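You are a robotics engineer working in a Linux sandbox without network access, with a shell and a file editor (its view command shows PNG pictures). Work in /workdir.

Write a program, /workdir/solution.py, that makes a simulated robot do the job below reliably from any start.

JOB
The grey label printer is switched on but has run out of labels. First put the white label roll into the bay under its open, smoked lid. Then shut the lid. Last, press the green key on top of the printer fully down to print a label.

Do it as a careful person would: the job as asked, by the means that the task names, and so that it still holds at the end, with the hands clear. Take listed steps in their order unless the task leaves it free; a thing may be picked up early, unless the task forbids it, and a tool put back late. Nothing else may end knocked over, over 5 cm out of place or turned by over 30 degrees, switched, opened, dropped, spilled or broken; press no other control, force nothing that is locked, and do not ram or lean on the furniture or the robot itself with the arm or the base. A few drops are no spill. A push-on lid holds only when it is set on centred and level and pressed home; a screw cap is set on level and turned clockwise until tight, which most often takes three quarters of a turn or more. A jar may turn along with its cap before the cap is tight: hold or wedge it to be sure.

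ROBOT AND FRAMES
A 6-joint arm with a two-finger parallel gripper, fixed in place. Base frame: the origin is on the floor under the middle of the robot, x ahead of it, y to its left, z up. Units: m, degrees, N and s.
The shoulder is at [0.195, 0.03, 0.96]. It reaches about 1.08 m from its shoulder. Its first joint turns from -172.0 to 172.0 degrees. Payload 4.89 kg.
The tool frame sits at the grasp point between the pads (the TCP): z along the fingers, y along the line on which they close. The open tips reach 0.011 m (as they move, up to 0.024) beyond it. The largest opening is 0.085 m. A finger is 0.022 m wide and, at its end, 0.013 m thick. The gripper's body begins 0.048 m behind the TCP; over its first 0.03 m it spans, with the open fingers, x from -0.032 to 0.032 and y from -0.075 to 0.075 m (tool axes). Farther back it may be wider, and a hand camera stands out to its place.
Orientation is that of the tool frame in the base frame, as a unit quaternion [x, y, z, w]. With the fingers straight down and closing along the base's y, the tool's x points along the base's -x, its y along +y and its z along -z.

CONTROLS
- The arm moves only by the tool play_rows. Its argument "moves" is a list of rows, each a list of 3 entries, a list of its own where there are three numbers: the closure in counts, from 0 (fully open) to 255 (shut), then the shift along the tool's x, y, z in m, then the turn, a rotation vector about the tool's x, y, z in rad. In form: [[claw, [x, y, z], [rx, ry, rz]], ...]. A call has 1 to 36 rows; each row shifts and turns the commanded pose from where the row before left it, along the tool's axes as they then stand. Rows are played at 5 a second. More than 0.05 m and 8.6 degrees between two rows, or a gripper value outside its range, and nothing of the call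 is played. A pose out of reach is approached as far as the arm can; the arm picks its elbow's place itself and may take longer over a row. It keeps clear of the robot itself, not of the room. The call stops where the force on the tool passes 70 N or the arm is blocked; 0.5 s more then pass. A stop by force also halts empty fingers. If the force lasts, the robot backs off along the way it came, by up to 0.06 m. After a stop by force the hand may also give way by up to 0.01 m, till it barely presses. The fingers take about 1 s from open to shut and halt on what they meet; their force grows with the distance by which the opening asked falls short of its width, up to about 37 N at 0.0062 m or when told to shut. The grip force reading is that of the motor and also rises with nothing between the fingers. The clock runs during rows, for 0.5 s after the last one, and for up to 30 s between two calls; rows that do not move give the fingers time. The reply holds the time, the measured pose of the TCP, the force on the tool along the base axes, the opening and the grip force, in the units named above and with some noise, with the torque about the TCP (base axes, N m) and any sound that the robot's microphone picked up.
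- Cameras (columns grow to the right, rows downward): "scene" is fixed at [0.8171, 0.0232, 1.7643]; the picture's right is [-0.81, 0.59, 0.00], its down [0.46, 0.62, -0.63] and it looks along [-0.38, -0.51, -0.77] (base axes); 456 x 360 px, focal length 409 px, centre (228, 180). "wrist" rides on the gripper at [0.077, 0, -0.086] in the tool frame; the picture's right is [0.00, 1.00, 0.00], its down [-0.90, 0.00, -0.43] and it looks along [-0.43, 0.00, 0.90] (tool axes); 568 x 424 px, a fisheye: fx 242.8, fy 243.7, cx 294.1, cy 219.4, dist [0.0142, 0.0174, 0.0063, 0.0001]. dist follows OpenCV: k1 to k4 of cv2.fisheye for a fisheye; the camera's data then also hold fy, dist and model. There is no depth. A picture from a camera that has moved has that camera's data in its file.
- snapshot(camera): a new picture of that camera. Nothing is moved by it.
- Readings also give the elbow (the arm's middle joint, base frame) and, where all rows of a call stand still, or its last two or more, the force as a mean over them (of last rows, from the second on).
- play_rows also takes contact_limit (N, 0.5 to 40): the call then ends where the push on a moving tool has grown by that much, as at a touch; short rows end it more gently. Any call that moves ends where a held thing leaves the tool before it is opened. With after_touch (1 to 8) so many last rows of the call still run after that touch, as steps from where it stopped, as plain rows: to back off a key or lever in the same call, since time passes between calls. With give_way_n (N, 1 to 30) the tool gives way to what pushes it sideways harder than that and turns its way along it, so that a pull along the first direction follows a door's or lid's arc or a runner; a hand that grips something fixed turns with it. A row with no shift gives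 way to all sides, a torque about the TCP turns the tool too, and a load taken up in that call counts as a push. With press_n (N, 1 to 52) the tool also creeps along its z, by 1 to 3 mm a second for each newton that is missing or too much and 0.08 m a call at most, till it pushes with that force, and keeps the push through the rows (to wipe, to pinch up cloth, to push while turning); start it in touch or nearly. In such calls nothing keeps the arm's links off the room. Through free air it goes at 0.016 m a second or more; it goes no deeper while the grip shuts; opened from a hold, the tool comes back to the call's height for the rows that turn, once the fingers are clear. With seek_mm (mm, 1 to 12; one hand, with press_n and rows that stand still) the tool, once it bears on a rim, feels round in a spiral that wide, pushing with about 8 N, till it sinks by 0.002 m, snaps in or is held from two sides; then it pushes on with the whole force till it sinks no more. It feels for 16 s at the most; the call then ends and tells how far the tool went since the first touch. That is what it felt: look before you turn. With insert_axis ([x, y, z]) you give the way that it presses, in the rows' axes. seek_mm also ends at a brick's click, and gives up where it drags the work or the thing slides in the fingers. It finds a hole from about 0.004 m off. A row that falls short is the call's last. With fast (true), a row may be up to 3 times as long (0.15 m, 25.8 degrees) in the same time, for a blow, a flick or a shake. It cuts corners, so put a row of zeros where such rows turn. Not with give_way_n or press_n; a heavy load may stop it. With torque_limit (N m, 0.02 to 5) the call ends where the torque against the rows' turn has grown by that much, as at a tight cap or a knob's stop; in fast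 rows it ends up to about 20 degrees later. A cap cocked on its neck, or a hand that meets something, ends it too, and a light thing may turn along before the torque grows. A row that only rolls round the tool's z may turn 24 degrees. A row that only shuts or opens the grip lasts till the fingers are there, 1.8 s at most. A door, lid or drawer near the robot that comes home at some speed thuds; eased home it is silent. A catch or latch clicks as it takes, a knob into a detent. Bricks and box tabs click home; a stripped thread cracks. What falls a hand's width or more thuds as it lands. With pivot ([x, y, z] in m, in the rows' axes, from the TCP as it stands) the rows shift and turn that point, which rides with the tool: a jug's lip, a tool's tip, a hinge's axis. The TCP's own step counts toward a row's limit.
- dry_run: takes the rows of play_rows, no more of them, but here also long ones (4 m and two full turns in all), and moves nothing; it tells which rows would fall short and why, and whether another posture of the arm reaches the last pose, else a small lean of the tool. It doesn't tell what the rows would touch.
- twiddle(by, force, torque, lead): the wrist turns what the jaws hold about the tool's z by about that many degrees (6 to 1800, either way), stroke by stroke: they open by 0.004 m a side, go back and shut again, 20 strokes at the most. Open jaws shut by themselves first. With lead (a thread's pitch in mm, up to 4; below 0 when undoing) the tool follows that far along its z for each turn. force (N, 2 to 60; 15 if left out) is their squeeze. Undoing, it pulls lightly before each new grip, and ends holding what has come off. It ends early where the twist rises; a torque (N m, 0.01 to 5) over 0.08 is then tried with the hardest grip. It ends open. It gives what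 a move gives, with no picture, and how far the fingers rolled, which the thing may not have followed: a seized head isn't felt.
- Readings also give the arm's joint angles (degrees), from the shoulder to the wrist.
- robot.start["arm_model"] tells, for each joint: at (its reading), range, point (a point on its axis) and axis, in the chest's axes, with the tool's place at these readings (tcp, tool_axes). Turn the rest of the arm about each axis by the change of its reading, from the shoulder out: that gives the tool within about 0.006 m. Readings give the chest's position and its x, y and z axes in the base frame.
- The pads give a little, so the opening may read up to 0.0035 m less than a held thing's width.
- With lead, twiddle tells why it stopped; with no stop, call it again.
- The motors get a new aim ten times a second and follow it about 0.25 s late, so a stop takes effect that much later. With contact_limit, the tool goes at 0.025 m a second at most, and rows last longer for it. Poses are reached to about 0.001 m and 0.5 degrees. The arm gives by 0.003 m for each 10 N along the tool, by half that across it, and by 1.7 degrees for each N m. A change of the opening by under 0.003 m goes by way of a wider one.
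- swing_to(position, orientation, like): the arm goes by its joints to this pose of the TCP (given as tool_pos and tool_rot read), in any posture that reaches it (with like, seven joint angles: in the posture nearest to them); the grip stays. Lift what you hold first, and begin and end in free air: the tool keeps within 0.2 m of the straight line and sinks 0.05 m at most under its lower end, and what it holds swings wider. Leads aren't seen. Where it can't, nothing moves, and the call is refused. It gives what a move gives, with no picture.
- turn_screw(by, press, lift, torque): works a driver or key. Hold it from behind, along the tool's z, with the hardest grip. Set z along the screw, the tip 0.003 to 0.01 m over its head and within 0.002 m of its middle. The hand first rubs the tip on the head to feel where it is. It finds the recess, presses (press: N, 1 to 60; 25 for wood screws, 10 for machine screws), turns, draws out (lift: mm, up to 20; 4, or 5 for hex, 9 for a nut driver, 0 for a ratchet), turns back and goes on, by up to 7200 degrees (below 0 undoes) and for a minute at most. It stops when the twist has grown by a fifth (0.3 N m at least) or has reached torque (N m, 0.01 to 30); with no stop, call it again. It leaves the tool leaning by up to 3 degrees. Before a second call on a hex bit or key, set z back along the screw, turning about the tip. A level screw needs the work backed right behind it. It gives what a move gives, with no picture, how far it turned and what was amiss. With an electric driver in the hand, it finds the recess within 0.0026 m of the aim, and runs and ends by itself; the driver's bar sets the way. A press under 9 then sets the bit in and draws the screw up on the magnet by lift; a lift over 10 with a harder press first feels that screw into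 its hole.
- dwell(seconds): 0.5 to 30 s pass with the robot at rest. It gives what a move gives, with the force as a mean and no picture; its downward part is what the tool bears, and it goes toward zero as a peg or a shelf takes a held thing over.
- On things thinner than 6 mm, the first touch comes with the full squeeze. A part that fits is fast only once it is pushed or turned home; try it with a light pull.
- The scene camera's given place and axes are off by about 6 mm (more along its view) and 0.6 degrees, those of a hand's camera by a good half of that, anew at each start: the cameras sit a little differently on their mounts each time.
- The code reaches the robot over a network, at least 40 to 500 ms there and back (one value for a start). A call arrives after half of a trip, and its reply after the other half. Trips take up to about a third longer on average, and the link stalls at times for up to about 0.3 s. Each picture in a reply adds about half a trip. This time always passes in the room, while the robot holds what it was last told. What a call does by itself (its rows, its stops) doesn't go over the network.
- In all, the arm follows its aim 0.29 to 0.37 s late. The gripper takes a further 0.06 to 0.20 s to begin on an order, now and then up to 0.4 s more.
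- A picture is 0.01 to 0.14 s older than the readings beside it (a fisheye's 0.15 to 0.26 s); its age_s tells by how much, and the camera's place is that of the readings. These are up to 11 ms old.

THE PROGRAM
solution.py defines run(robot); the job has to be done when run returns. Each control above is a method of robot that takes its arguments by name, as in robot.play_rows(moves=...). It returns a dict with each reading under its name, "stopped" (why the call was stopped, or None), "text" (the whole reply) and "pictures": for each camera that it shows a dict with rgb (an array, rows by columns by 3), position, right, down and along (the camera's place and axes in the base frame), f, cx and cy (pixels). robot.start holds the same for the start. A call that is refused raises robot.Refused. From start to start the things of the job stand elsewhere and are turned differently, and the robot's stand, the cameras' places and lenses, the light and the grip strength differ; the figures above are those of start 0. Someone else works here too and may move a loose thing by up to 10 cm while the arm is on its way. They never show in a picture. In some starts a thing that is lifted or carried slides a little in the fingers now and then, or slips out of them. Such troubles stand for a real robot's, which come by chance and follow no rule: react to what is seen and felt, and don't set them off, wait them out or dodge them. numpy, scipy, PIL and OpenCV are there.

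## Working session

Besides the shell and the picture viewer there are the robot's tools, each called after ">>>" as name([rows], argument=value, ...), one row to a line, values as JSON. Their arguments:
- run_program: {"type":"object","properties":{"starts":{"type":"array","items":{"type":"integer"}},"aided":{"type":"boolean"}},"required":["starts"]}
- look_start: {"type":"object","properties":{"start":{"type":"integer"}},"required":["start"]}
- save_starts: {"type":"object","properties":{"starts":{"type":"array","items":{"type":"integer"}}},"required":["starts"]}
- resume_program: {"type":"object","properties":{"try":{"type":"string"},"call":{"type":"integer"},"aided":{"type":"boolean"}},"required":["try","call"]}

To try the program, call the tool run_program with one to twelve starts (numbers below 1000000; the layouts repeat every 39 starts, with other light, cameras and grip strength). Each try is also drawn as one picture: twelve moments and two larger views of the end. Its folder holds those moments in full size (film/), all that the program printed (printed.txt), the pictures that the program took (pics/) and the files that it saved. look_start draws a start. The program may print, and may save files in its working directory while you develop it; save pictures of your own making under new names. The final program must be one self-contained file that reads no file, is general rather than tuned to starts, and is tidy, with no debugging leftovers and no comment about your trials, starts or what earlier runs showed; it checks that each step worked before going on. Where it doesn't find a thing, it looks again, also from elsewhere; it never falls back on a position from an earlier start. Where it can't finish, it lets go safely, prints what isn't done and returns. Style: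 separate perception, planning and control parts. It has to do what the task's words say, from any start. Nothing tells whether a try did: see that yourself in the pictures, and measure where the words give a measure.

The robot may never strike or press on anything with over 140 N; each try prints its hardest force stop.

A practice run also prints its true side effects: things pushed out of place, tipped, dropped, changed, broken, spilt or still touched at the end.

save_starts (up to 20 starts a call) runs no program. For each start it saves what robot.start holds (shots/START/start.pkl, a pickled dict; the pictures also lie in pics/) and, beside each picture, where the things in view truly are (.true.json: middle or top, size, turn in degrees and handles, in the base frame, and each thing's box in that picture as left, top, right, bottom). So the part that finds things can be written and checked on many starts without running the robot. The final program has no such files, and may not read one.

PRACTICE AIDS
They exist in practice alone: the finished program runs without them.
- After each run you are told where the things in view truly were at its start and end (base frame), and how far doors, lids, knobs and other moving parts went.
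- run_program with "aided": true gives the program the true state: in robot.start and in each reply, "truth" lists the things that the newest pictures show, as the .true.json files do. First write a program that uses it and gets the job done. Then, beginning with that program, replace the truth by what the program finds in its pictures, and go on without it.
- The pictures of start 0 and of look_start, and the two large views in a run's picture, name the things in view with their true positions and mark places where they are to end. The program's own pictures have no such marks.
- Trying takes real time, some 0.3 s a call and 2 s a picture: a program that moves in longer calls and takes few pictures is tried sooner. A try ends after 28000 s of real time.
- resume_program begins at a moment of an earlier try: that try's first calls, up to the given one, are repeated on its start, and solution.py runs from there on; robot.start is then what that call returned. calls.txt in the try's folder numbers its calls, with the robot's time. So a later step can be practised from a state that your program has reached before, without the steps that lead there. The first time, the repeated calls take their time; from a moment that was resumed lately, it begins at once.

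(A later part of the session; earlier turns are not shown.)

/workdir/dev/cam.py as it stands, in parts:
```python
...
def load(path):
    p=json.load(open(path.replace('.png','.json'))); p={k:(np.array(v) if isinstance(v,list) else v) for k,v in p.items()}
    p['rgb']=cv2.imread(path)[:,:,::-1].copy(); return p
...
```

```bash
cd /workdir; cat src/b_perception.py
```

```text
# ======================================================================================
# Perception
# ======================================================================================

SURE, LIKELY = 0.8, 0.62       # shares of an outline that must lie on edges of the picture
RESTING_HEIGHTS = np.array([0, 10, 40, 78]) * MM      # a fallen roll may lie on something


class View:
    """A picture with its camera. `hand` is the gripper as it stood, where it rides the camera."""

    FISHEYE_LIMIT = 63 * DEG

    def __init__(self, picture, hand=None, mount=np.zeros(6)):
        self.picture, self.hand = picture, hand
        axes = np.column_stack([picture['right'], picture['down'], picture['along']])
        self.camera = Pose(picture['position'], axes).nudged(mount)
        self.rgb = np.asarray(picture['rgb'], np.float32)
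        self.white = cv2.GaussianBlur(self.rgb.min(2), (0, 0), 0.6)
        self.red = cv2.GaussianBlur(self.rgb[..., 0], (0, 0), 0.6)

    def remounted(self, step):
        """The same picture, with the camera's place corrected by a step along its axes."""
        view = copy.copy(self)
        view.camera = self.camera.nudged(step)
        return view

    @property
    def eye(self):
        return self.camera.position

    def project(self, points, camera=None):
        local = (camera or self.camera).local(points)
        lens = self.picture
        if 'dist' in lens:
            radius = np.maximum(np.hypot(local[..., 0], local[..., 1]), 1e-9)
            theta = np.arctan2(radius, local[..., 2])
            scale = theta * np.polyval([*lens['dist'][::-1], 1], theta ** 2) / radius
        else:
            scale = 1 / np.maximum(local[..., 2], 1e-6)
        focal = [lens['f'], lens.get('fy', lens['f'])]
        return local[..., :2] * scale[..., None] * focal + [lens['cx'], lens['cy']]

    def sees(self, points, solids=()):
        pixels = self.project(points)
        seen = np.all((pixels > 3) & (pixels < np.array(self.white.shape[::-1]) - 4), axis=1)
        seen &= unit(self.camera.local(points))[:, 2] > np.cos(self.FISHEYE_LIMIT)
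        for solid in [*solids, *filter(None, [self.hand])]:
            seen &= ~solid.hides(self.eye, points)
        return seen


def sample(image, pixels):
    return map_coordinates(image, [pixels[..., 1], pixels[..., 0]], order=1, mode='nearest')


@dataclass
class Outline:
    """Points on a thing's edges, in its own frame, with the edges' direction and darker side."""
    points: np.ndarray
    along: np.ndarray
    darker: np.ndarray

    def __getitem__(self, keep):
        return Outline(self.points[keep], self.along[keep], self.darker[keep])

    @staticmethod
    def join(parts):
        return Outline(*(np.vstack(column) for column in zip(*parts)))


def straight_edge(start, end, darker, spacing=3 * MM):
    start, end = np.array(start) * MM, np.array(end) * MM
    points = np.linspace(start, end, int(np.linalg.norm(end - start) / spacing) + 2)
    return points, np.tile(unit(end - start), (len(points), 1)), np.tile(darker, (len(points), 1))


# An edge of the printer: its ends, its darker side, and the side it must be seen from.
PRINTER_EDGES = [
    ((55, -46, 76), (55, 6, 76), X, -X), ((-55, -46, 76), (-55, 6, 76), -X, X),           # body
    ((55, 15, 76), (55, 94, 76), X, -X), ((-55, 15, 76), (-55, 94, 76), -X, X),
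    ((55, -95, 9), (55, -54, 9), X, -X), ((-55, -95, 9), (-55, -54, 9), -X, X),           # tray
    ((-50, -100, 9), (50, -100, 9), -Y, Y),
    ((-45, -33, 78), (-30, -33, 78), Y, Z), ((-45, -17.4, 78), (-30, -17.4, 78), -Y, Z),  # switch
    ((-47.8, -30, 78), (-47.8, -20, 78), X, Z), ((-4, -30, 78), (-4, -20, 78), -X, Z),
    ((20, -33, 80), (36, -33, 80), Y, Z), ((20, -17, 80), (36, -17, 80), -Y, Z),          # key
    ((16, -29, 80), (16, -21, 80), X, Z), ((40.2, -29, 80), (40.2, -21, 80), -X, Z),
    ((-30, 9.3, 76), (30, 9.3, 76), Y, -Y),                                               # bay
]

# The printer's top as patches, each painted over the last: x0, x1, y0, y1, paleness, weight.
PRINTER_PATCHES = [
    (-72, 72, -50, 100, 0.2, 0.5), (-55, 55, -50, 100, 1.0, 1.0), (-36, 36, 10, 100, 0.5, 0.3),
    (-48, -4, -33, -17, 0.2, 3.0), (-27, -12, -33, -17, 1.0, 1.0), (16, 40, -33, -17, 0.25, 3.0),
]


def printer_outline(frame, view, solids):
    eye = frame.local(view.eye)
    parts = [straight_edge(start, end, darker) for start, end, darker, side in PRINTER_EDGES
             if unit(eye - np.array(start) * MM) @ side > 0.03]
    if not parts:
        return Outline(*np.zeros((3, 0, 3)))
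    outline = Outline.join(parts)
    lifted = frame.place(outline.points + 3 * MM * unit(eye - outline.points) + 2 * MM * Z)
    own = Solid(frame, [(-55, 55, -50, 100, 0, 78), (-27, -12, -32, -18, 78, 90)])
    return outline[view.sees(lifted, [own, *solids])]


def roll_outline(frame, view, solids, with_ends=False):
    """The border of the roll's curved side, with or without the end that shows; or of its upper
    end, where it stands upright."""
    eye = frame.local(view.eye)
    angles = np.linspace(0, 2 * np.pi, 56, endpoint=False)
    radial = np.column_stack([0 * angles, np.cos(angles), np.sin(angles)])
    side_shows = radial @ eye > ROLL_RADIUS
    end = X * ROLL_WIDTH / 2
    if stands_upright(frame) and not with_ends:
        parts = [(radial * ROLL_RADIUS + np.sign(eye[0]) * end, np.cross(X, radial), radial)]
    else:
        parts = []
        for sign in (-1, 1):
            end_counts = with_ends and sign * eye[0] > end[0]
            rim = radial[side_shows != end_counts]
            parts.append((rim * ROLL_RADIUS + sign * end, np.cross(X, rim),
                          rim if end_counts else 0 * rim + sign * X))
            if side_shows.any():
                spread = np.arccos(ROLL_RADIUS / np.hypot(*eye[1:]))
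                grazing = turn(X, np.arctan2(eye[2], eye[1]) + sign * spread) @ Y
                line = [(grazing * ROLL_RADIUS + share * end) / MM for share in (-0.88, 0.88)]
                parts.append(straight_edge(*line, grazing))
    outline = Outline.join(parts)
    return outline[view.sees(frame.place(outline.points + 2 * MM * outline.darker), solids)]


def find_steps(view, frame, outline, reach):
    """Across each outline point, the strongest step from pale to dark within `reach` pixels.

    Returns where the steps are, their directions, and their contrast (0 to 1)."""
    points = frame.place(outline.points)
    pixels = view.project(points)
    along = unit(view.project(frame.place(outline.points + MM * outline.along)) - pixels)
    darker = view.project(frame.place(outline.points + MM * outline.darker)) - pixels
    across = along[:, ::-1] * [1, -1]
    across *= np.where((across * darker).sum(1) < 0, -1, 1)[:, None]
    offsets = np.arange(-reach - 3, reach + 3.1, 0.5)
    lines = pixels[:, None] + offsets[:, None] * across[:, None]
    profile = sum(sample(view.red, lines + k * along[:, None]) for k in (-1, 0, 1)) / 3
    drop, offsets = profile[:, 2:-6] - profile[:, 6:-2], offsets[4:-4]
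    best = 1 + (drop * np.exp(-0.5 * (offsets / (1.5 * reach)) ** 2))[:, 1:-1].argmax(1)
    rows = np.arange(len(best))
    before, peak, after = (drop[rows, best + k] for k in (-1, 0, 1))
    vertex = np.clip(0.5 * (before - after) / np.minimum(before - 2 * peak + after, -1e-3), -1, 1)
    pale, dark = profile[rows, best], profile[rows, best + 8]
    contrast = np.clip((pale - dark) / (pale + 15), 0, 1)
    return pixels + (offsets[best] + 0.5 * vertex)[:, None] * across, across, contrast


@dataclass
class Fit:
    frame: Pose
    mount: np.ndarray      # further correction of the camera's place on the hand
    support: float         # share of the visible outline that lies on an edge of the picture
    count: int             # number of visible outline points

    @property
    def merit(self):
        return self.support * min(self.count / 55, 1)


def fit_outline(outline_of, frame, views, slack, solids=(), mount_slack=np.zeros(6),
                reaches=(8, 5, 3, 2, 2)):
    """Move a thing's frame, within `slack`, till its outline lies on the pictures' edges.

    With `mount_slack`, the camera's place on the hand is fitted along with it."""
    spread = np.r_[slack, mount_slack, 0.4]        # the last unknown is the edges' bloom in pixels
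    free = np.flatnonzero(spread)
    state = np.zeros(13)

    def misses(state, matches):
        moved = frame.nudged(state[:6])
        return np.concatenate([
            ((view.project(moved.place(points), view.camera.nudged(state[6:12])) - found)
             * across).sum(1) + state[12] for view, points, found, across, _ in matches])

    for reach in reaches:
        moved, matches = frame.nudged(state[:6]), []
        for view in views:
            corrected = view.remounted(state[6:12])
            outline = outline_of(moved, corrected, solids)
            matches.append((view, outline.points, *find_steps(corrected, moved, outline, reach)))
        contrast = np.concatenate([match[4] for match in matches])
        if len(contrast) < 12:
            return Fit(moved, state[6:12], 0.0, len(contrast))
        for _ in range(3):
            miss = misses(state, matches)
            slopes = np.column_stack([
                misses(state + 1e-3 * spread * (np.arange(13) == i), matches) - miss
                for i in free]) / 1e-3
            weight = np.clip(contrast / 0.3, 0, 1) ** 2 / (1 + (miss / (0.3 * reach)) ** 2)
            normal = slopes.T @ (weight[:, None] * slopes) + np.eye(len(free))
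            pull = slopes.T @ (weight * miss) + state[free] / spread[free]
            state[free] -= np.linalg.solve(normal, pull) * spread[free]
    on_edge = (np.abs(misses(state, matches)) < 1.2) & (contrast > 0.12)
    return Fit(frame.nudged(state[:6]), state[6:12], on_edge.mean(), len(on_edge))


class Plan:
    """A picture laid flat on a level plane, over a square of the room."""

    STEP = 4 * MM

    def __init__(self, view, height, middle, half_size, solids=()):
        ticks = np.arange(-half_size, half_size, self.STEP)
        xs, ys = np.meshgrid(middle[0] + ticks, middle[1] + ticks)
        self.points = np.dstack([xs, ys, np.full_like(xs, height)])
        self.seen = view.sees(self.points.reshape(-1, 3), solids).reshape(xs.shape)
        self.white = sample(view.white, view.project(self.points))

    def likeness(self, pattern, weight):
        """Normalised correlation with a pattern at every place, over what the camera saw."""
        def gather(image, kernel):
            return cv2.filter2D(np.float32(image * self.seen), -1, np.float32(kernel * weight),
                                borderType=cv2.BORDER_CONSTANT)
        total = np.maximum(gather(1, 1), 1e-3)
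        mean, pattern_mean = gather(self.white, 1) / total, gather(1, pattern) / total
        variance = np.maximum(gather(self.white ** 2, 1) / total - mean ** 2, 0) + 15 ** 2
        pattern_variance = np.maximum(gather(1, pattern ** 2) / total - pattern_mean ** 2, 0.02)
        covariance = gather(self.white, pattern) / total - mean * pattern_mean
        return covariance / np.sqrt(variance * pattern_variance) * np.sqrt(total / weight.sum())

    def peaks(self, score, count, least):
        tops = (score == cv2.dilate(score, np.ones((11, 11)))) & (score > least)
        return sorted(zip(*np.nonzero(tops)), key=lambda cell: -score[cell])[:count]

    @classmethod
    def stencil(cls, radius):
        ticks = np.arange(-int(radius / cls.STEP), int(radius / cls.STEP) + 1) * cls.STEP / MM
        return np.meshgrid(ticks, ticks)


def printer_candidates(view, level, middle, half_size, lid_shut=False):
    """Frames at which the picture looks like the printer's top, the likeliest first."""
    plan = Plan(view, level + Printer.TOP, middle, half_size)
    xs, ys = Plan.stencil(0.125)
    yaws, scores = np.arange(0, 360, 10) * DEG, []
    for yaw in yaws:
        x, y = xs * np.cos(yaw) + ys * np.sin(yaw), ys * np.cos(yaw) - xs * np.sin(yaw)
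        pattern, weight = np.zeros((2, *xs.shape))
        for x0, x1, y0, y1, paleness, share in PRINTER_PATCHES:
            inside = (x > x0) & (x < x1) & (y > y0) & (y < y1)
            pattern[inside], weight[inside] = paleness, share
        if lid_shut:
            pattern[y > 10] = 0.25
        scores.append(plan.likeness(pattern, weight))
    best = np.argmax(scores, axis=0)
    return [Pose(plan.points[cell] - Printer.TOP * Z, turn(Z, yaws[best[cell]]))
            for cell in plan.peaks(np.max(scores, axis=0), 3, 0.35)]


def roll_candidates(view, level, middle, half_size, solids):
    """Places where the picture shows a pale spot of the roll's size, the likeliest first."""
    plan = Plan(view, level + ROLL_RADIUS, middle, half_size, solids)
    radius = np.hypot(*Plan.stencil(0.055))
    core, ring = radius < 22, (radius > 38) & (radius < 55)
    score = plan.likeness(1.0 * core, core / core.sum() + ring / ring.sum())
    pale = cv2.blur(plan.white * plan.seen, (7, 7))
    return [plan.points[cell] for cell in plan.peaks(score * pale / pale.max(), 6, 0.15)]


def fit_printer(printer, view, hidden_by=(), reaches=(10, 6, 4, 3, 2, 2)):
    return fit_outline(printer_outline, printer.frame, [view], [0.02, 0.02, 0, 0, 0, 0.2],
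                       [printer.lid(), *hidden_by], reaches=reaches)


def search_printer(view, level, middle, half_size, lid_angle=Printer.LID_OPEN, hidden_by=()):
    """The printer, if the picture shows it within this square of the room."""
    fits = [fit_printer(Printer(frame, lid_angle), view, hidden_by, reaches=(5, 3, 2, 2))
            for frame in printer_candidates(view, level, middle, half_size, lid_angle == 0)]
    best = max(fits, key=lambda fit: fit.merit, default=None)
    return Printer(best.frame, lid_angle) if best and best.merit > SURE else None


def track_printer(printer, view, hidden_by=()):
    """The printer where it was or, if it has been moved, nearby; None if it isn't seen."""
    fit = fit_printer(printer, view, hidden_by)
    if fit.merit > SURE:
        return Printer(fit.frame, printer.lid_angle)
    place = printer.frame.position
    return search_printer(view, place[2], place, 0.3, printer.lid_angle, hidden_by)


def calibrate(printer, views):
    """Fit the printer and the camera's true place on the hand to views from several sides."""
    mount_slack = np.r_[np.array([4, 4, 6]) * MM, np.full(3, 0.5 * DEG)]
    return fit_outline(printer_outline, printer.frame, views, [0.02, 0.02, 2 * MM, 0, 0, 0.2],
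                       [printer.lid()], mount_slack, reaches=(12, 8, 5, 3, 2, 2))


def bay_is_covered(printer, view):
    """Whether the dark lid hides the pale rails on both sides of the bay."""
    def paleness(x, ys):
        points = np.column_stack([np.full(9, x), np.linspace(*ys, 9), np.full(9, 78)]) * MM
        return np.median(sample(view.white, view.project(printer.frame.place(points))))
    return all(paleness(x, (18, 40)) < 0.75 * paleness(x, (-12, -4)) for x in (-42, 42))


def resting_roll(place, level, yaw=None):
    """The roll at rest on a level: lying with its axis at `yaw`, or else standing on an end."""
    if yaw is None:
        return Pose([*place[:2], level + ROLL_WIDTH / 2], turn(Y, -90 * DEG))
    return Pose([*place[:2], level + ROLL_RADIUS], turn(Z, yaw))


def fit_roll(roll, view, solids, slack):
    pixel = np.linalg.norm(roll.position - view.eye) / view.picture['f']
    reaches = np.maximum(np.array([10, 7, 4, 2, 1]) * MM / pixel, 2.5)
    return max((fit_outline(partial(roll_outline, with_ends=with_ends), roll, [view], slack,
                            solids, reaches=reaches) for with_ends in (False, True)),
               key=lambda fit: fit.merit)


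def fit_resting_roll(roll, view, solids):
    if stands_upright(roll):
        return fit_roll(roll, view, solids, [1.5 * MM, 0.02, 0.02, 0, 0, 0])
    return fit_roll(roll, view, solids, [0.02, 0.02, 1.5 * MM, 0, 0, 0.5])


def fit_roll_near(place, level, view, solids):
    """The best fit of the roll around a place, however it rests there."""
    return max((fit_resting_roll(resting_roll(place, level, yaw), view, solids)
                for yaw in (None, *np.arange(0, 180, 30) * DEG)), key=lambda fit: fit.merit)


def roll_likeness(fit, view):
    """The merit of a fit, lowered where the thing isn't white."""
    xs, ys = np.meshgrid(*[np.linspace(-12, 12, 5) * MM] * 2)
    top = fit.frame.position + np.column_stack([xs.ravel(), ys.ravel(), np.full(25, 22 * MM)])
    colour = [np.median(sample(view.rgb[..., k], view.project(top))) for k in range(3)]
    return fit.merit - 2 * max(1 - min(colour) / (max(colour) + 1) - 0.18, 0)


def search_roll(view, level, middle, half_size, solids, count=6):
    """Whatever may be the roll within this square of the room: (likeness, frame), best first."""
    fits = [fit_roll_near(place, level, view, solids)
            for place in roll_candidates(view, level, middle, half_size, solids)[:count]]
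    return sorted(((roll_likeness(fit, view), fit.frame) for fit in fits), key=lambda f: -f[0])


def track_roll(roll, view, printer):
    """The roll in a close picture, where it was expected or nearby; None if it isn't there."""
    solids = printer.solids()
    fit = fit_resting_roll(roll, view, solids)
    best = roll_likeness(fit, view), fit.frame
    for height in RESTING_HEIGHTS:
        if best[0] > SURE:
            break
        level = printer.frame.position[2] + height
        best = max([best, *search_roll(view, level, roll.position, 0.2, solids, 2)],
                   key=lambda found: found[0])
    return best[1] if best[0] > LIKELY else None


def roll_in_bay(printer, view):
    floor = printer.frame.place(Printer.BAY)
    fits = [fit_roll_near(floor + printer.frame.axes @ Y * offset, floor[2], view, [printer.lid()])
            for offset in (-8 * MM, 8 * MM)]
    return any(fit.merit > LIKELY and printer.bay_holds(fit.frame.position) for fit in fits)


def held_roll(expected, view):
    """The roll between the fingers, where it may have slid."""
    fit = fit_roll(expected, view, [], [1 * MM, 0.01, 0.01, 0, 0.03, 0.03])
    return fit.frame if fit.merit > LIKELY else expected
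```

```bash
cd /workdir; cat src/c_planning.py src/d_control.py
```

```text
# ======================================================================================
# Planning
# ======================================================================================

OPEN_GAP = 85.3 * MM
CRUISE_HEIGHT = 105 * MM       # the hand and its load cross the counter's clutter above this
LOOK_HEIGHT = 200 * MM         # finger tips are above the lid, whatever its angle
GRIP_DEPTH = 21 * MM           # how far the finger tips reach down over the roll
BAY_DEPTH = 15 * MM            # how far the finger tips fit into the bay beside the roll


def tool_pose(position, heading, lean=np.zeros(3)):
    """Fingers down, with the camera behind them as seen along `heading`, then leaned."""
    return Pose(position, turn(lean, 1) @ turn(Z, heading) @ np.diag([-1, 1, -1]))


def lean_towards(direction, angle):
    """The rotation vector that points the fingers towards a compass direction."""
    return angle * np.array([np.sin(direction), -np.cos(direction), 0])


def attitude(tool):
    """The heading and the lean of a tool pose."""
    lean = unit(np.cross(-Z, tool.axes[:, 2])) * np.arccos(np.clip(-tool.axes[2, 2], -1, 1))
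    return bearing(-turn(lean, -1) @ tool.axes[:, 0]), lean


def backed_off(tool, distance):
    return tool.shifted(-distance * tool.axes[:, 2])


class Kinematics:
    """The arm's joints, from the model that the robot gives at the start."""

    ELBOW = 2

    def __init__(self, start):
        model = start['arm_model']
        self.real = np.linalg.norm(model['axis'], axis=1) > 0
        self.points, self.axes = (np.array(model[key])[self.real] for key in ('point', 'axis'))
        self.home = np.array(model['at'])[self.real] * DEG
        self.limits = np.array(model['range'])[self.real] * DEG + np.array([4, -4]) * DEG
        self.limits[self.ELBOW, 0] += 12 * DEG       # a straight arm moves poorly
        self.chest = Pose(start['chest position'], np.transpose(start['chest axes']))
        self.tool = Pose(model['tcp'], np.transpose(model['tool_axes']))
        self.base = self.chest.place(self.points[0])

    def forward(self, joints):
        """The tool's pose, and a point on each joint's axis with that axis."""
        frame, points, axes = self.chest, [], []
        for point, axis, change in zip(self.points, unit(self.axes), joints - self.home):
            points.append(frame.place(point))
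            axes.append(frame.axes @ axis)
            rotation = turn(axis, change)
            frame = frame @ Pose(point - rotation @ point, rotation)
        return frame @ self.tool, np.array(points), np.array(axes)

    def solve(self, tool, joints=None):
        """Joint angles for a pose, in the posture of the start; None where it is out of reach."""
        joints = self.home if joints is None else joints
        for _ in range(40):
            now, points, axes = self.forward(joints)
            step = now.step_to(tool)
            error = np.r_[now.axes @ step[:3], now.axes @ step[3:]]
            if np.abs(error).max() < 5e-4:
                joints = np.r_[joints[:-1], wrap(joints[-1])]
                inside = np.all((joints > self.limits[:, 0]) & (joints < self.limits[:, 1]))
                return joints if inside else None
            slopes = np.vstack([np.cross(axes, now.position - points).T, axes.T])
            change = np.linalg.solve(slopes.T @ slopes + 1e-4 * np.eye(6), slopes.T @ error)
            joints = joints + np.clip(change, -0.3, 0.3)
        return None

    def links(self, joints):
        """Points along the forearm and the wrist."""
        points = self.forward(joints)[1][self.ELBOW:]
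        return np.vstack([np.linspace(a, b, 12) for a, b in zip(points, points[1:])])

    def outward(self, position):
        return bearing(position - self.base)


class Planner:
    """Finds ways for the hand, at one opening and with one load, around the printer."""

    MARGIN = 12 * MM
    LINK_RADIUS = 50 * MM

    def __init__(self, kinematics, level, solids, gap, load=None):
        self.kinematics, self.level, self.solids = kinematics, level, solids
        self.skin = hand_solid(Pose(np.zeros(3)), gap).skin()
        if load is not None:
            self.skin = np.vstack([self.skin, roll_solid(load).skin()])

    def underside(self, tool):
        """The height of the lowest point of the hand or its load over the counter."""
        return tool.place(self.skin)[:, 2].min() - self.level

    def clearance(self, tool, joints):
        def room(points):
            return min([points[:, 2].min() - self.level,
                        *(solid.distance(points).min() for solid in self.solids)])
        return min(room(tool.place(self.skin)),
                   room(self.kinematics.links(joints)) - self.LINK_RADIUS)

    def reaches(self, poses):
        return all(self.kinematics.solve(pose) is not None for pose in poses)

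    def allows(self, poses, margin=MARGIN):
        """Whether the arm can pass through these closely spaced poses."""
        joints = None
        for pose in poses:
            before, joints = joints, self.kinematics.solve(pose, joints)
            if joints is None or self.clearance(pose, joints) < margin:
                return False
            if before is not None and np.abs(joints - before).max() > np.pi:
                return False
        return True

    def line(self, start, goal):
        """Poses along a straight line; the hand turns the way that its last joint allows."""
        (heading, lean), (goal_heading, goal_lean) = attitude(start), attitude(goal)
        swing = wrap(goal_heading - heading)
        first, last = self.kinematics.solve(start), self.kinematics.solve(goal)
        if first is not None and last is not None:
            by_joints = (last[0] - first[0]) - (last[-1] - first[-1])
            swing = by_joints + wrap(swing - by_joints)
        turning = abs(swing) + np.linalg.norm(goal_lean - lean)
        count = int(max(start.distance(goal) / (20 * MM), turning / (7 * DEG))) + 1
        return [tool_pose(start.position + share * (goal.position - start.position),
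                          heading + share * swing, lean + share * (goal_lean - lean))
                for share in np.arange(1, count + 1) / count]

    def raised(self, tool, height, spare_lean):
        """The pose lifted till its underside is at a height, leaned as far as reach needs."""
        heading, lean = attitude(tool)
        outward = self.kinematics.outward(tool.position)
        for angle in np.arange(0, 41, 5) * DEG:
            pose = tool_pose(tool.position, heading, lean + lean_towards(outward, angle))
            pose = pose.shifted(max(height - self.underside(pose), 0) * Z)
            if self.reaches([pose]):
                angle += spare_lean * (angle > 0)
                return tool_pose(pose.position, heading, lean + lean_towards(outward, angle))
        return None

    def route(self, start, goal):
        """Legs that lead up, across and down to the goal, as low as is clear; or None."""
        ends = [(pose, self.kinematics.solve(pose)) for pose in (start, goal)]
        if ends[1][1] is None:
            return None
        margin = min([self.MARGIN, *(self.clearance(*end) - 2 * MM
                                     for end in ends if end[1] is not None)])
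        lowest = max(CRUISE_HEIGHT, self.underside(start), self.underside(goal))
        for height in lowest + np.array([0, 30, 60, 95, 130]) * MM:
            for spare_lean in np.array([0, 10]) * DEG:
                stops = [start, self.raised(start, height, spare_lean),
                         self.raised(goal, height, spare_lean), goal]
                if None not in stops:
                    legs = [self.line(a, b) for a, b in zip(stops, stops[1:])
                            if a.distance(b) > MM or a.angle(b) > DEG]
                    if self.allows(sum(legs, []), margin):
                        return legs
        return None

    def viewpoints(self, camera, target, distance, heading, pitch=0, height=LOOK_HEIGHT):
        """Poses from which the hand's camera has the target above its fingers, the best first."""
        sight = camera.axes @ turn(X, 18 * DEG) @ Z
        outward = self.kinematics.outward(target)
        for lean, swing in itertools.product((0, 12, 24, 36, 48), (0, 25, -25, 60, -60)):
            facing = heading + swing * DEG
            pose = tool_pose(target, facing, lean_towards(facing, pitch)
                             + lean_towards(outward, lean * DEG))
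            pose = pose.shifted(-pose.axes @ (camera.position + distance * sight))
            rise = max(height - self.underside(pose), 0)
            pose = pose.shifted(pose.axes @ sight * rise / (pose.axes @ sight)[2])
            if self.allows([pose]):
                yield pose

    def grasps(self, roll, heading):
        """(hover, grasp) pairs for a lying roll, with the fingers on its flat ends."""
        across = bearing(roll.axes[:, 0]) + 90 * DEG
        facings = sorted([across, across + np.pi], key=lambda facing: abs(wrap(facing - heading)))
        depth = ROLL_RADIUS + finger_reach(ROLL_WIDTH) - GRIP_DEPTH
        for margin, pitch, standoff, facing in itertools.product(
                (8 * MM, 4 * MM), (0, 10, -10, 20, -20, 30, -30, 40, -40), (75, 45), facings):
            grasp = backed_off(tool_pose(roll.position, facing, lean_towards(facing, pitch * DEG)),
                               depth)
            hover = backed_off(grasp, standoff * MM)
            if self.allows([grasp, *self.line(grasp, hover)], margin):
                yield hover, grasp


def bay_poses(printer, load):
    """The pose over the bay and the one to let go in, for a roll that is held at `load`."""
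    tool = tool_pose(printer.frame.place(Printer.BAY), printer.heading)
    hanging = tool.axes @ load.position
    along = printer.frame.axes[:, 1]
    height = max(Printer.TOP - Printer.BAY[2] - BAY_DEPTH + finger_reach(ROLL_WIDTH),
                 ROLL_RADIUS - hanging[2] + 2 * MM)
    release = tool.shifted(height * Z - along * np.clip(hanging @ along + 3 * MM, -0.01, 0.01))
    return release.shifted(80 * MM * Z), release


def lid_sweep(printer, pitch):
    """Poses in which the front edge of the shut fingers' tips follows the lid to nearly shut."""
    tool = tool_pose(np.zeros(3), printer.heading, lean_towards(printer.heading, pitch))
    tool = tool.shifted(-tool.axes @ [11 * MM, 0, finger_reach(0)])
    touches = [printer.lid_frame(angle).place([0, -72 * MM, 4 * MM])
               for angle in np.linspace(100, 8, 20) * DEG]
    run_up = [touches[0] + printer.frame.axes[:, 1] * back for back in np.arange(26, 0, -6) * MM]
    return [tool.shifted(point) for point in run_up + touches]


def key_pose(printer):
    """The pose in which the shut fingers' tips just touch the key."""
    return backed_off(tool_pose(printer.frame.place(Printer.KEY), printer.heading), finger_reach(0))


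# ======================================================================================
# Control
# ======================================================================================

class Setback(Exception):
    """A step did not go as planned."""


class Arm:
    """Moves the hand by rows and keeps track of where it has been told to be."""

    STRIDE, TWIST = 40 * MM, 8 * DEG

    def __init__(self, robot):
        self.robot = robot
        self.reading = robot.start
        self.aim = self.pose
        self.claw = 0
        self.holding = False
        self.sounds = ''

    @property
    def pose(self):
        return Pose(self.reading['tool_pos'],
                    Rotation.from_quat(self.reading['tool_rot']).as_matrix())

    @property
    def gap(self):
        return self.reading['finger_gap']

    @property
    def push(self):
        """The force with which the hand bears on what is under it."""
        return self.reading.get('mean force', self.reading['contact_force'])[2]

    def play(self, poses, **options):
        """One row for each pose. Returns whether the rows were played to their end."""
        for first in range(0, len(poses), 36):
            rows, batch = [], poses[first:first + 36]
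            for before, pose in zip([self.aim, *batch], batch):
                step = before.step_to(pose)
                rows.append([self.claw, step[:3].tolist(), step[3:].tolist()])
            self.reading = self.robot.play_rows(moves=rows, **options)
            self.sounds += str(self.reading.get('heard', ''))
            short = any(key.startswith('out of reach') for key in self.reading)
            ended = short or self.reading['stopped'] is not None
            self.aim = self.pose if ended else batch[-1]
            if self.holding and (self.gap < 30 * MM or 'left the tool' in self.reading['text']):
                self.holding = False
                raise Setback('the roll slipped out of the fingers')
            if ended:
                return False
        return True

    def steps(self, poses, stride):
        """The way along the poses in even rows that shorten towards its end."""
        lengths = [max(a.distance(b), a.angle(b) * stride / self.TWIST, 1e-6)
                   for a, b in zip(poses, poses[1:])]
        marks = np.r_[0, np.cumsum(lengths)]
        left, size = [0], 1.5 * MM
        while left[-1] + size < marks[-1]:
            left.append(left[-1] + size)
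            size = min(2.5 * size, stride)
        rows = []
        for mark in marks[-1] - np.array(left[::-1]):
            i = min(np.searchsorted(marks, mark, side='right') - 1, len(lengths) - 1)
            share = (mark - marks[i]) / lengths[i]
            rows.append(poses[i].nudged(poses[i].step_to(poses[i + 1]) * share))
        return rows

    def follow(self, legs, stride=STRIDE):
        """Go through free air along these legs, and come to rest in the last pose."""
        rows = [self.aim]
        for leg in legs:
            rows += self.steps([rows[-1], *leg], stride)
        goal = rows[-1]
        for _ in range(3):
            if not self.play(rows[1:] + [goal] * 2):
                raise Setback('the arm was held up on its way')
            if self.pose.distance(goal) < 1.5 * MM and self.pose.angle(goal) < DEG:
                return
            self.aim = self.pose
            rows = [self.aim, *self.steps([self.aim, goal], 4 * MM)]
        self.aim = self.pose

    def feel(self, poses, limit, stride=2 * MM):
        """Go gently through the poses. Returns whether a touch of `limit` newtons ended it."""
        return not self.play(self.steps([self.aim, *poses], stride), contact_limit=limit)

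    def press(self, force):
        """Bear on what the fingers touch with this force."""
        self.play([self.aim] * 6, press_n=force)
        self.aim = self.pose

    def withdraw(self, distance):
        """Back straight out of wherever the fingers are."""
        self.play(self.steps([self.aim, backed_off(self.aim, distance)], 10 * MM))
        self.aim = self.pose

    def set_gap(self, gap):
        claw = int(round(255 * (1 - gap / OPEN_GAP)))
        if claw != self.claw:
            self.claw, self.holding = claw, False
            self.play([self.aim])

    def grip(self, width):
        """Shut the fingers; returns whether they met something of this width."""
        self.set_gap(0)
        self.holding = abs(self.gap - width) < 4 * MM
        return self.holding

    def wait(self, seconds):
        self.reading = self.robot.dwell(seconds=seconds)

    def view(self, camera, mount=np.zeros(6), picture=None):
        picture = picture or self.robot.snapshot(camera=camera)['pictures'][camera]
        on_hand = camera == 'wrist'
        return View(picture, hand_solid(self.pose, self.gap, not on_hand), mount * on_hand)
```

```bash
cd /workdir; cat src/e_job.py src/z_debug.py; cat dev/tr.sh
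```

```text
# ======================================================================================
# The job
# ======================================================================================

class Job:
    """Strings perception, planning and control together, and checks every step."""

    GRASP_GAP = 64 * MM

    def __init__(self, robot):
        self.robot = robot
        self.arm = Arm(robot)
        self.kinematics = Kinematics(robot.start)
        self.first_views = [self.arm.view(camera, picture=robot.start['pictures'][camera])
                            for camera in ('scene', 'wrist')]
        self.camera = self.arm.pose.inverse() @ self.first_views[1].camera
        self.mount = np.zeros(6)
        self.printer = None
        self.load = None           # the roll in the tool's frame, while it is held
        self.free_place = None     # the grasp in which it was picked up

    # ---- getting about ----

    @property
    def level(self):
        return self.printer.level if self.printer else COUNTER_HEIGHT

    def planner(self, gap=None):
        return Planner(self.kinematics, self.level, self.printer.solids() if self.printer else [],
                       self.arm.gap if gap is None else gap,
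                       self.load if self.arm.holding else None)

    def travel(self, options):
        """Go to the first of these (pose, ...) options that there is a way to, and return it."""
        planner = self.planner()
        for option in itertools.islice(options, 8):
            legs = planner.route(self.arm.aim, option[0])
            if legs is not None:
                self.arm.follow(legs, 25 * MM if self.arm.holding else Arm.STRIDE)
                return option
        raise Setback('there is no clear way for the hand')

    def look(self):
        return self.arm.view('wrist', self.mount)

    def look_at(self, target, distance, heading, **options):
        self.travel(zip(self.planner().viewpoints(self.camera, target, distance, heading, **options)))
        return self.look()

    def survey(self, middle):
        """Pictures of the counter around a place: from the fixed camera, then from the hand."""
        yield self.arm.view('scene')
        outward = self.kinematics.outward(middle)
        for radius, direction in [(0, 0), (0.25, 90), (0.25, 150), (0.25, -90), (0.45, 100)]:
            target = middle + turn(Z, outward + direction * DEG) @ X * radius
            try:
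                yield self.look_at(target, 0.4, self.kinematics.outward(target), height=0.26)
            except Setback:
                continue
        yield self.arm.view('scene')

    # ---- the printer ----

    def find_printer(self):
        scene = self.first_views[0].camera
        along = scene.axes[:, 2]
        middle = scene.position + along * (self.level - scene.position[2]) / along[2]
        lid_angle = self.printer.lid_angle if self.printer else Printer.LID_OPEN
        for view in itertools.chain([] if self.printer else self.first_views, self.survey(middle)):
            printer = search_printer(view, self.level, middle, 0.65, lid_angle)
            if printer:
                self.printer = printer
                return
        raise Setback('the printer was not found')

    def update_printer(self, view):
        """Take the printer's place from a picture; returns how far it is from where it was."""
        held = [roll_solid(self.arm.pose @ self.load)] if self.arm.holding else []
        printer = track_printer(self.printer, view, held)
        if printer is None:
            self.find_printer()
            raise Setback('the printer was not where it was expected')
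        before, self.printer = self.printer.frame, printer
        return before.distance(printer.frame) + 0.1 * before.angle(printer.frame)

    def look_at_printer(self, distance=0.245, swing=0, pitch=0):
        """A picture of the printer from a pose that suits where it now stands."""
        for _ in range(3):
            view = self.look_at(self.printer.frame.place([0, 0, 55 * MM]), distance,
                                self.printer.heading + swing, pitch=pitch)
            if self.update_printer(view) < 30 * MM:
                return view
        raise Setback('the printer keeps moving')

    def measure_printer(self):
        """Find the printer, and learn from it how the camera really sits on the hand."""
        if self.printer is None:
            self.find_printer()
        views = [self.look_at_printer(distance, swing * DEG, pitch * DEG) for distance, swing, pitch
                 in [(0.34, 0, 0), (0.28, 90, -15), (0.26, 0, 20), (0.28, -90, -15), (0.245, 0, 0)]]
        fit = calibrate(self.printer, views)
        if fit.support < 0.9:
            raise Setback('the pictures of the printer disagree')
        self.printer, self.mount = Printer(fit.frame), fit.mount
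        self.first_views = [self.first_views[0], *(view.remounted(fit.mount) for view in views[:2])]

    # ---- the roll ----

    def find_roll(self):
        """Go and look closely at whatever may be the roll, till it is found."""
        middle, solids, refuted = self.printer.frame.position, self.printer.solids(), []
        earlier, self.first_views = self.first_views, self.first_views[:1]
        batches = [earlier] if len(earlier) > 1 else []
        for views in itertools.chain(batches, zip(self.survey(middle))):
            found = sum((search_roll(view, self.level, middle, 0.65, solids, 4) for view in views), [])
            for likeness, guess in sorted(found, key=lambda item: -item[0])[:3]:
                if likeness < 0.5 or any(guess.distance(other) < 30 * MM for other in refuted):
                    continue
                try:
                    view = self.look_at(guess.position, 0.28, self.printer.heading, height=0.24)
                except Setback:
                    continue
                roll = track_roll(guess, view, self.printer)
                if roll is not None:
                    return roll
                refuted.append(guess)
        raise Setback('the roll was not found')

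    def reach_for(self, roll):
        """Bring the open fingers round the roll, following it if it moves; returns it."""
        def see(expected):
            seen = track_roll(expected, self.look(), self.printer)
            if seen is None or stands_upright(seen) != stands_upright(expected):
                raise Setback('the roll was not where it was expected')
            step = expected.step_to(seen)
            askew = np.arccos(min(abs(expected.axes[:, 0] @ seen.axes[:, 0]), 1))
            return seen, np.linalg.norm(step[:3]) + 0.04 * askew

        self.arm.set_gap(self.GRASP_GAP)
        for _ in range(5):
            hover, grasp = self.travel(self.planner().grasps(roll, self.printer.heading))
            seen, shift = see(roll)
            if shift < 8 * MM:
                grasp = grasp.shifted(seen.position - roll.position)
                touched = self.arm.feel([backed_off(grasp, 40 * MM), grasp], 3, 4 * MM)
                if not touched:
                    self.arm.follow([])
                    seen, shift = see(seen)
                    if shift < 5 * MM:
                        return hover, seen
                self.arm.follow([[hover]], 15 * MM)
                seen, _ = see(seen)
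            roll = seen
        raise Setback('the fingers did not get round the roll')

    def pick_roll(self):
        hover, roll = self.reach_for(self.find_roll())
        self.free_place = self.arm.aim
        self.load = self.arm.pose.inverse() @ roll
        self.load.position[1] = 0
        if not self.arm.grip(ROLL_WIDTH):
            self.arm.set_gap(self.GRASP_GAP)
            raise Setback('the fingers did not shut on the ends of the roll')
        self.arm.follow([[hover]], 15 * MM)

    def put_roll_into_bay(self):
        for _ in range(4):
            self.travel([bay_poses(self.printer, self.load)])
            view = self.look()
            self.load = self.arm.pose.inverse() @ held_roll(self.arm.pose @ self.load, view)
            if self.update_printer(view) < 4 * MM:
                break
        else:
            raise Setback('the printer keeps moving')
        over, release = bay_poses(self.printer, self.load)
        self.arm.follow([[over]])
        self.arm.feel([release], 3, 3 * MM)
        if self.arm.pose.distance(release) > 18 * MM:
            raise Setback('the roll did not go into the bay')
        self.arm.set_gap(self.arm.gap + 3 * MM)
        self.arm.follow([[over]], 10 * MM)

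    def load_roll(self):
        if not self.arm.holding:
            self.arm.set_gap(OPEN_GAP)
            if roll_in_bay(self.printer, self.look_at_printer()):
                return
            self.pick_roll()
        self.put_roll_into_bay()
        self.arm.set_gap(OPEN_GAP)
        view = self.look_at_printer()
        if not roll_in_bay(self.printer, view):
            raise Setback('the roll is not to be seen in the bay')

    # ---- the lid and the key ----

    def shut_lid(self):
        self.look_at_printer()
        self.arm.set_gap(0)
        planner = self.planner()
        sweeps = (lid_sweep(self.printer, pitch * DEG) for pitch in (0, 8, 16, 24, 32))
        _, sweep = self.travel((sweep[0], sweep) for sweep in sweeps if planner.reaches(sweep))
        self.arm.sounds = ''
        if self.arm.feel(sweep, 4, 5 * MM):
            raise Setback('the lid did not swing freely')
        home = sweep[-1].shifted(-72 * MM * np.sin(8 * DEG) * Z)
        self.arm.feel([home.shifted(-6 * MM * Z)], 6)
        if 'click' not in self.arm.sounds:
            self.arm.press(12)
        down = self.arm.pose.position[2] - home.position[2] < 3 * MM
        latched = 'click' in self.arm.sounds
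        self.arm.withdraw(30 * MM)
        self.arm.set_gap(OPEN_GAP)
        view = self.look_at_printer()
        if not (down and (latched or bay_is_covered(self.printer, view))):
            raise Setback('the lid did not come home')
        self.printer.lid_angle = 0

    def press_key(self):
        self.arm.set_gap(0)
        for _ in range(4):
            self.travel([[backed_off(key_pose(self.printer), 70 * MM)]])
            if self.update_printer(self.look()) < 4 * MM:
                break
        else:
            raise Setback('the printer keeps moving')
        touch = key_pose(self.printer)
        self.arm.follow([[backed_off(touch, 12 * MM)]], 15 * MM)
        self.arm.sounds = ''
        self.arm.feel([backed_off(touch, -8 * MM)], 3)
        self.arm.press(10)
        force, sunk = self.arm.push, touch.position[2] - self.arm.pose.position[2]
        clicked = 'click' in self.arm.sounds
        self.arm.withdraw(60 * MM)
        if force < 6 or not (clicked or abs(sunk - Printer.KEY_TRAVEL) < 1.5 * MM):
            raise Setback('the key did not go fully down')

    # ---- the whole ----

    def attempt(self, step, tries):
        """Do a step, starting it afresh after a setback; returns whether it was done."""
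        for _ in range(tries):
            try:
                step()
                return True
            except (Setback, self.robot.Refused) as setback:
                print(f'Setback: {setback}.')
                self.get_clear()
        return False

    def get_clear(self):
        """Back out of any contact, and let things come to rest."""
        with contextlib.suppress(Setback, self.robot.Refused):
            self.arm.withdraw(np.clip(0.17 - self.planner().underside(self.arm.aim), 0.01, 0.08))
        self.arm.wait(2)

    def finish(self):
        """Put down anything still held where it came from, and take the open hand away."""
        with contextlib.suppress(Setback, self.robot.Refused):
            if self.arm.holding:
                self.travel([[backed_off(self.free_place, 45 * MM)]])
                self.arm.feel([self.free_place], 2)
                self.arm.set_gap(self.GRASP_GAP)
                self.arm.withdraw(45 * MM)
            self.arm.set_gap(OPEN_GAP)


def run(robot):
    job = Job(robot)
    steps = [('find the printer', job.measure_printer, 3),
             ('put the roll into the bay', job.load_roll, 8),
             ('shut the lid', job.shut_lid, 4),
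             ('press the print key', job.press_key, 3)]
    while steps and job.attempt(*steps[0][1:]):
        steps.pop(0)
    job.finish()
    print('Not done: ' + '; '.join(step[0] for step in steps) + '.' if steps else 'Done.')


# ---- DEBUG ----
def _debug():
    import time, pickle
    np.set_printoptions(precision=1, suppress=True, linewidth=200)
    LOG = open('trace.txt', 'w')
    J = {}
    def note(*a):
        print(*a, file=LOG); LOG.flush()
    def where(p):
        j = J.get('job')
        h, l = attitude(p)
        if j is None or j.printer is None: return f'w{p.position*1e3} h{h/DEG:.0f} l{np.linalg.norm(l)/DEG:.0f}'
        return f'{j.printer.frame.local(p.position)*1e3} h{wrap(h-j.printer.heading)/DEG:.0f} l{np.linalg.norm(l)/DEG:.0f}'
    play = Arm.play
    def play2(self, poses, **o):
        try: return play(self, poses, **o)
        finally:
            r = self.reading
            note(f"  play n{len(poses)} {o or ''} t{r['t']:.0f} at {where(self.pose)} err {(self.pose.position-poses[-1].position)*1e3} F{np.array(r['contact_force'])} gap{r['finger_gap']*1e3:.1f}", (r['stopped'] or '')[:60], r.get('heard', ''), [k for k in r if k.startswith('out of')] or '')
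    Arm.play = play2
    init = Job.__init__
    def init2(self, robot):
        J['job'] = self; init(self, robot)
    Job.__init__ = init2
    def show(x):
        if isinstance(x, Fit): return f'fit {x.support:.2f} n{x.count} {x.frame.position*1e3} mount {x.mount[:3]*1e3} {x.mount[3:]/DEG}'
        if isinstance(x, Printer): return f'printer {x.frame.position*1e3} {x.heading/DEG:.1f}'
        if isinstance(x, Pose): return f'pose {x.position*1e3} yaw {bearing(x.axes[:,0])/DEG:.1f}' + (' UP' if stands_upright(x) else '')
        if isinstance(x, (list, tuple)): return '[' + ', '.join(show(y) for y in x) + ']'
        if isinstance(x, float): return f'{x:.2f}'
        return str(x)
    def wrapf(name):
        f = globals()[name]
        def g(*a, **k):
            t = time.process_time(); r = f(*a, **k); note(f'{name} -> {show(r)} ({time.process_time()-t:.1f}s)'); return r
        globals()[name] = g
    for n in 'search_printer fit_printer calibrate bay_is_covered search_roll track_roll roll_in_bay held_roll'.split(): wrapf(n)
    rl = roll_likeness
    def rl2(fit, view):
        r = rl(fit, view)
        if r > 0.45: note(f'    likeness {r:.2f} n{fit.count} {show(fit.frame)}')
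        return r
    globals()['roll_likeness'] = rl2
    for n in 'measure_printer load_roll find_roll reach_for put_roll_into_bay shut_lid press_key get_clear finish'.split():
        def mk(n, f):
            def g(self, *a, **k):
                note('==', n)
                try: return f(self, *a, **k)
                except Setback as e: note('!!', n, e); raise
            return g
        setattr(Job, n, mk(n, getattr(Job, n)))
    route = Planner.route
    def route2(self, a, b):
        t = time.process_time(); r = route(self, a, b); note(f'route to {where(b)}: ' + ('NONE' if r is None else ' | '.join(where(l[-1]) for l in r[:-1])) + f' ({time.process_time()-t:.1f}s)'); return r
    Planner.route = route2
_debug()
grep -v "^fit_printer -> fit [01].[09]\|likeness" $1/trace.txt | sed 's/ mount \[0. 0. 0.\] \[0. 0. 0.\]//; s/  */ /g' | cut -c1-${2:-190}
```

```bash
cd /workdir; sh dev/tr.sh runs/012_start38 | head -20; ls runs/012_start38; head -c 2500 runs/012_start38/calls.txt; python3 - <<'E'
import pickle,glob
s=pickle.load(open(glob.glob('shots/38/start.pkl')[0],'rb'))
print({k:v for k,v in s.items() if k not in('pictures',)})
E
```

```text
== measure_printer
fit_printer -> fit 0.33 n113 [ 403.3 -1104.4 920. ] (0.0s)
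fit_printer -> fit 0.50 n130 [ 450.8 -528.5 920. ] (0.0s)
search_printer -> printer [ 480.1 -557.6 920. ] -44.9 (4.9s)
route to [ -1.4 32.9 306.4] h0 l0: [ 272.6 -391.8 306.4] h45 l0 (0.1s)
 play n22 t6 at [ 272.8 -392.1 290.7] h45 l0 err [-494.6 105.7 -15.7] F[-0.1 1. -0.6] gap85.4 ['out of reach, approached as far as the arm can']
!! measure_printer the arm was held up on its way
== get_clear
 play n3 t8 at [ 272.8 -392.1 290.7] h45 l0 err [ 0. 0. -10.] F[ 0.7 -0.4 0.2] gap85.4 ['out of reach, approached as far as the arm can']
== measure_printer
route to [ -1.4 32.9 306.4] h0 l0: [ 272.8 -392.1 306.4] h45 l0 (0.1s)
 play n22 t12 at [ 272.8 -392.1 290.7] h45 l0 err [-494.6 105.7 -15.7] F[-0.9 0.4 -0.6] gap85.4 ['out of reach, approached as far as the arm can']
!! measure_printer the arm was held up on its way
== get_clear
 play n3 t13 at [ 272.8 -392.1 290.7] h45 l0 err [ 0. 0. -10.] F[0.1 0. 0.2] gap85.4 ['out of reach, approached as far as the arm can']
== measure_printer
route to [ -1.4 32.9 306.4] h0 l0: [ 272.8 -392.1 306.4] h45 l0 (0.2s)
 play n22 t18 at [ 272.8 -392.1 290.7] h45 l0 err [-494.6 105.7 -15.7] F[-0.8 0.3 0.2] gap85.4 ['out of reach, approached as far as the arm can']
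!! measure_printer the arm was held up on its way
== get_clear
calls.txt
film
film.png
pics
printed.txt
solution.py
trace.txt
1 6.4 s play_rows
2 7.5 s play_rows
3 10.4 s dwell
4 11.9 s play_rows
5 13.0 s play_rows
6 15.9 s dwell
7 17.5 s play_rows
8 18.7 s play_rows
9 21.5 s dwell
{'stopped': None, 'text': 't: 0.0\ntool_pos: [0.0102, -0.4742, 1.2099]\ntool_rot: [0.0, 1.0, 0.0, 0.0]\ncontact_force: [0.2, 0.8, -0.1]\nmoment: [0.02, 0.02, -0.01]\nfinger_gap: 0.0854\ngrip_force: 0.0\njoint angles: [-112.3, -3.9, 0.0, 83.9, 80.1, 90.0, -112.4]\nelbow: [0.078, 0.0238, 1.3826]\nchest position: [0.0002, -0.0001, 0.9599]\nchest axes: [[1.0, 0.0002, 0.0], [-0.0002, 1.0, 0.0], [0.0, 0.0, 1.0]]', 't': 0.0, 'tool_pos': [0.0102, -0.4742, 1.2099], 'tool_rot': [0.0, 1.0, 0.0, 0.0], 'contact_force': [0.2, 0.8, -0.1], 'moment': [0.02, 0.02, -0.01], 'finger_gap': 0.0854, 'grip_force': 0.0, 'joint angles': [-112.3, -3.9, 0.0, 83.9, 80.1, 90.0, -112.4], 'elbow': [0.078, 0.0238, 1.3826], 'chest position': [0.0002, -0.0001, 0.9599], 'chest axes': [[1.0, 0.0002, 0.0], [-0.0002, 1.0, 0.0], [0.0, 0.0, 1.0]], 'arm_model': {'at': [-112.35, -3.86, 0.0, 83.91, 80.05, 90.01, -112.36], 'range': [[-170.0, 170.0], [-95.0, 112.0], [0.0, 0.0], [2.0, 164.0], [-66.0, 273.0], [-170.0, 170.0], [-175.0, 175.0]], 'point': [[0.06, 0.0, 0.0], [0.1876, -0.0525, 0.0], [0.1876, -0.0525, 0.0], [0.0774, 0.0238, 0.424], [-0.0695, -0.3333, 0.4918], [0.048, -0.3816, 0.4918], [0.01, -0.4741, 0.3918]], 'axis': [[0.0, 0.0, 1.0], [0.9249, -0.3802, 0.0], [0.0, 0.0, 0.0], [0.9249, -0.3802, 0.0], [-0.9249, 0.3802, 0.0], [0.3802, 0.9249, -0.0001], [-0.0002, 0.0, -1.0]], 'slides': [False, False, False, False, False, False, False], 'tcp': [0.0099, -0.4741, 0.2497], 'tool_axes': [[-1.0, -0.0002, 0.0002], [-0.0002, 1.0, 0.0], [-0.0002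, 0.0, -1.0]]}}
```

```bash
cd /workdir; cp solution.py /tmp/solution_keep.py; cat > solution.py <<'E'
def run(robot):
    for name, d in [('up',[0,0,-0.02]),('down',[0,0,0.02]),('x+',[-0.04,0,0]),('x-',[0.04,0,0]),('y+',[0,0.04,0]),('y-',[0,-0.04,0]),('none',[0,0,0]),('far',[-0.4,0,0])]:
        try:
            r = robot.dry_run(moves=[[0,d,[0,0,0]]])
            print(name, {k:v for k,v in r.items() if k in ('text',)})
        except robot.Refused as e:
            print(name, 'refused', e)
    for d in ([0,0,-0.01],[-0.03,0,0],[0,0,-0.01]):
        r = robot.play_rows(moves=[[0,d,[0,0,0]]]*2)
        print(r['text'])
E
python3 - <<'E'
import pickle
for i in range(39):
    s=pickle.load(open(f'/workdir/shots/{i}/start.pkl','rb'))
    print(i,s['tool_pos'],s['joint angles'])
E
```

```text
0 [0.2833, -0.3803, 1.2554] [-77.3, -7.3, 0.0, 80.2, 72.8, 90.0, -77.3]
1 [0.3928, -0.2658, 1.2661] [-56.9, -9.0, 0.0, 79.9, 70.9, 90.0, -57.0]
2 [0.3028, -0.3653, 1.2439] [-74.2, -8.1, 0.0, 82.6, 74.4, 90.0, -74.2]
3 [0.4454, -0.048, 1.2986] [-27.3, -12.3, 0.0, 77.4, 65.0, 90.0, -27.3]
4 [0.4129, -0.2949, 1.2621] [-56.8, -4.5, 0.0, 76.6, 72.1, 90.0, -56.9]
5 [0.0179, -0.4814, 1.2102] [-111.1, -3.1, 0.0, 83.1, 80.2, 90.0, -111.1]
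6 [0.4499, -0.3341, 1.2527] [-55.7, 2.6, 0.0, 71.1, 73.7, 90.0, -55.7]
7 [0.24, -0.4087, 1.2353] [-83.7, -7.3, 0.0, 83.2, 75.9, 90.0, -83.7]
8 [0.5018, -0.1788, 1.2312] [-38.4, -3.3, 0.0, 80.2, 76.9, 90.0, -38.4]
9 [0.1069, -0.4975, 1.2097] [-100.2, -0.7, 0.0, 80.8, 80.2, 90.0, -100.2]
10 [0.3344, -0.197, 1.3153] [-59.1, -18.0, 0.0, 78.5, 60.5, 90.0, -59.1]
11 [0.4187, -0.1234, 1.3076] [-39.7, -13.0, 0.0, 76.4, 63.4, 90.0, -39.7]
12 [0.4551, -0.0762, 1.2364] [-30.4, -13.4, 0.0, 87.8, 74.5, 90.0, -30.4]
13 [0.3257, -0.2113, 1.3041] [-61.8, -18.5, 0.0, 80.7, 62.2, 90.0, -61.8]
14 [0.4653, -0.0723, 1.238] [-29.1, -12.0, 0.0, 86.6, 74.6, 90.0, -29.1]
15 [0.3347, -0.2891, 1.2597] [-66.1, -12.9, 0.0, 83.9, 71.0, 90.0, -66.1]
16 [0.1009, -0.5157, 1.2871] [-100.5, 4.8, 0.0, 63.4, 68.2, 90.0, -100.5]
17 [0.5, -0.1399, 1.2453] [-34.5, -4.9, 0.0, 79.5, 74.7, 90.0, -34.5]
18 [0.3328, -0.3377, 1.316] [-69.0, -5.1, 0.0, 68.6, 63.5, 90.0, -69.0]
19 [0.3811, -0.0738, 1.3145] [-37.0, -19.2, 0.0, 79.4, 60.3, 90.0, -37.0]
20 [0.3821, -0.0664, 1.3066] [-35.7, -19.7, 0.0, 81.0, 61.3, 90.0, -35.7]
21 [0.3882, -0.0018, 1.3189] [-24.4, -19.0, 0.0, 78.5, 59.5, 90.0, -24.4]
22 [0.2886, -0.3764, 1.321] [-76.5, -3.9, 0.0, 66.8, 62.8, 90.0, -76.5]
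23 [0.0878, -0.4661, 1.21] [-103.3, -5.2, 0.0, 85.1, 79.9, 90.0, -103.3]
24 [0.4365, -0.0362, 1.2513] [-26.2, -16.1, 0.0, 87.5, 71.4, 90.0, -26.3]
25 [0.2002, -0.3325, 1.2973] [-88.9, -16.1, 0.0, 80.2, 64.1, 90.0, -88.9]
26 [0.4555, -0.1318, 1.2462] [-37.1, -11.1, 0.0, 84.6, 73.7, 90.1, -37.2]
27 [0.3821, -0.0692, 1.336] [-36.2, -17.6, 0.0, 74.7, 57.2, 90.0, -36.2]
28 [0.4493, -0.1517, 1.2552] [-39.9, -10.5, 0.0, 82.8, 72.3, 90.1, -40.0]
29 [0.4737, -0.0234, 1.2303] [-22.1, -11.9, 0.0, 87.7, 75.8, 90.0, -22.1]
30 [0.1922, -0.4649, 1.2866] [-90.2, 0.0, 0.0, 68.6, 68.5, 90.0, -90.3]
31 [0.4624, -0.1069, 1.2688] [-33.7, -10.2, 0.0, 80.5, 70.4, 90.0, -33.7]
32 [0.3861, -0.04, 1.3273] [-31.1, -18.3, 0.0, 76.7, 58.4, 90.0, -31.1]
33 [0.1838, -0.3977, 1.21] [-91.5, -12.3, 0.0, 91.0, 78.7, 90.0, -91.5]
34 [0.4494, -0.1517, 1.2532] [-39.9, -10.6, 0.0, 83.2, 72.7, 90.1, -40.0]
35 [0.4484, -0.1059, 1.2683] [-34.7, -12.1, 0.0, 81.9, 69.9, 90.0, -34.7]
36 [-0.0088, -0.4741, 1.2099] [-114.5, -3.6, 0.0, 83.6, 80.1, 90.0, -114.5]
37 [0.1964, -0.335, 1.2884] [-89.6, -16.5, 0.0, 82.0, 65.5, 90.0, -89.6]
38 [0.0102, -0.4742, 1.2099] [-112.3, -3.9, 0.0, 83.9, 80.1, 90.0, -112.4]
```

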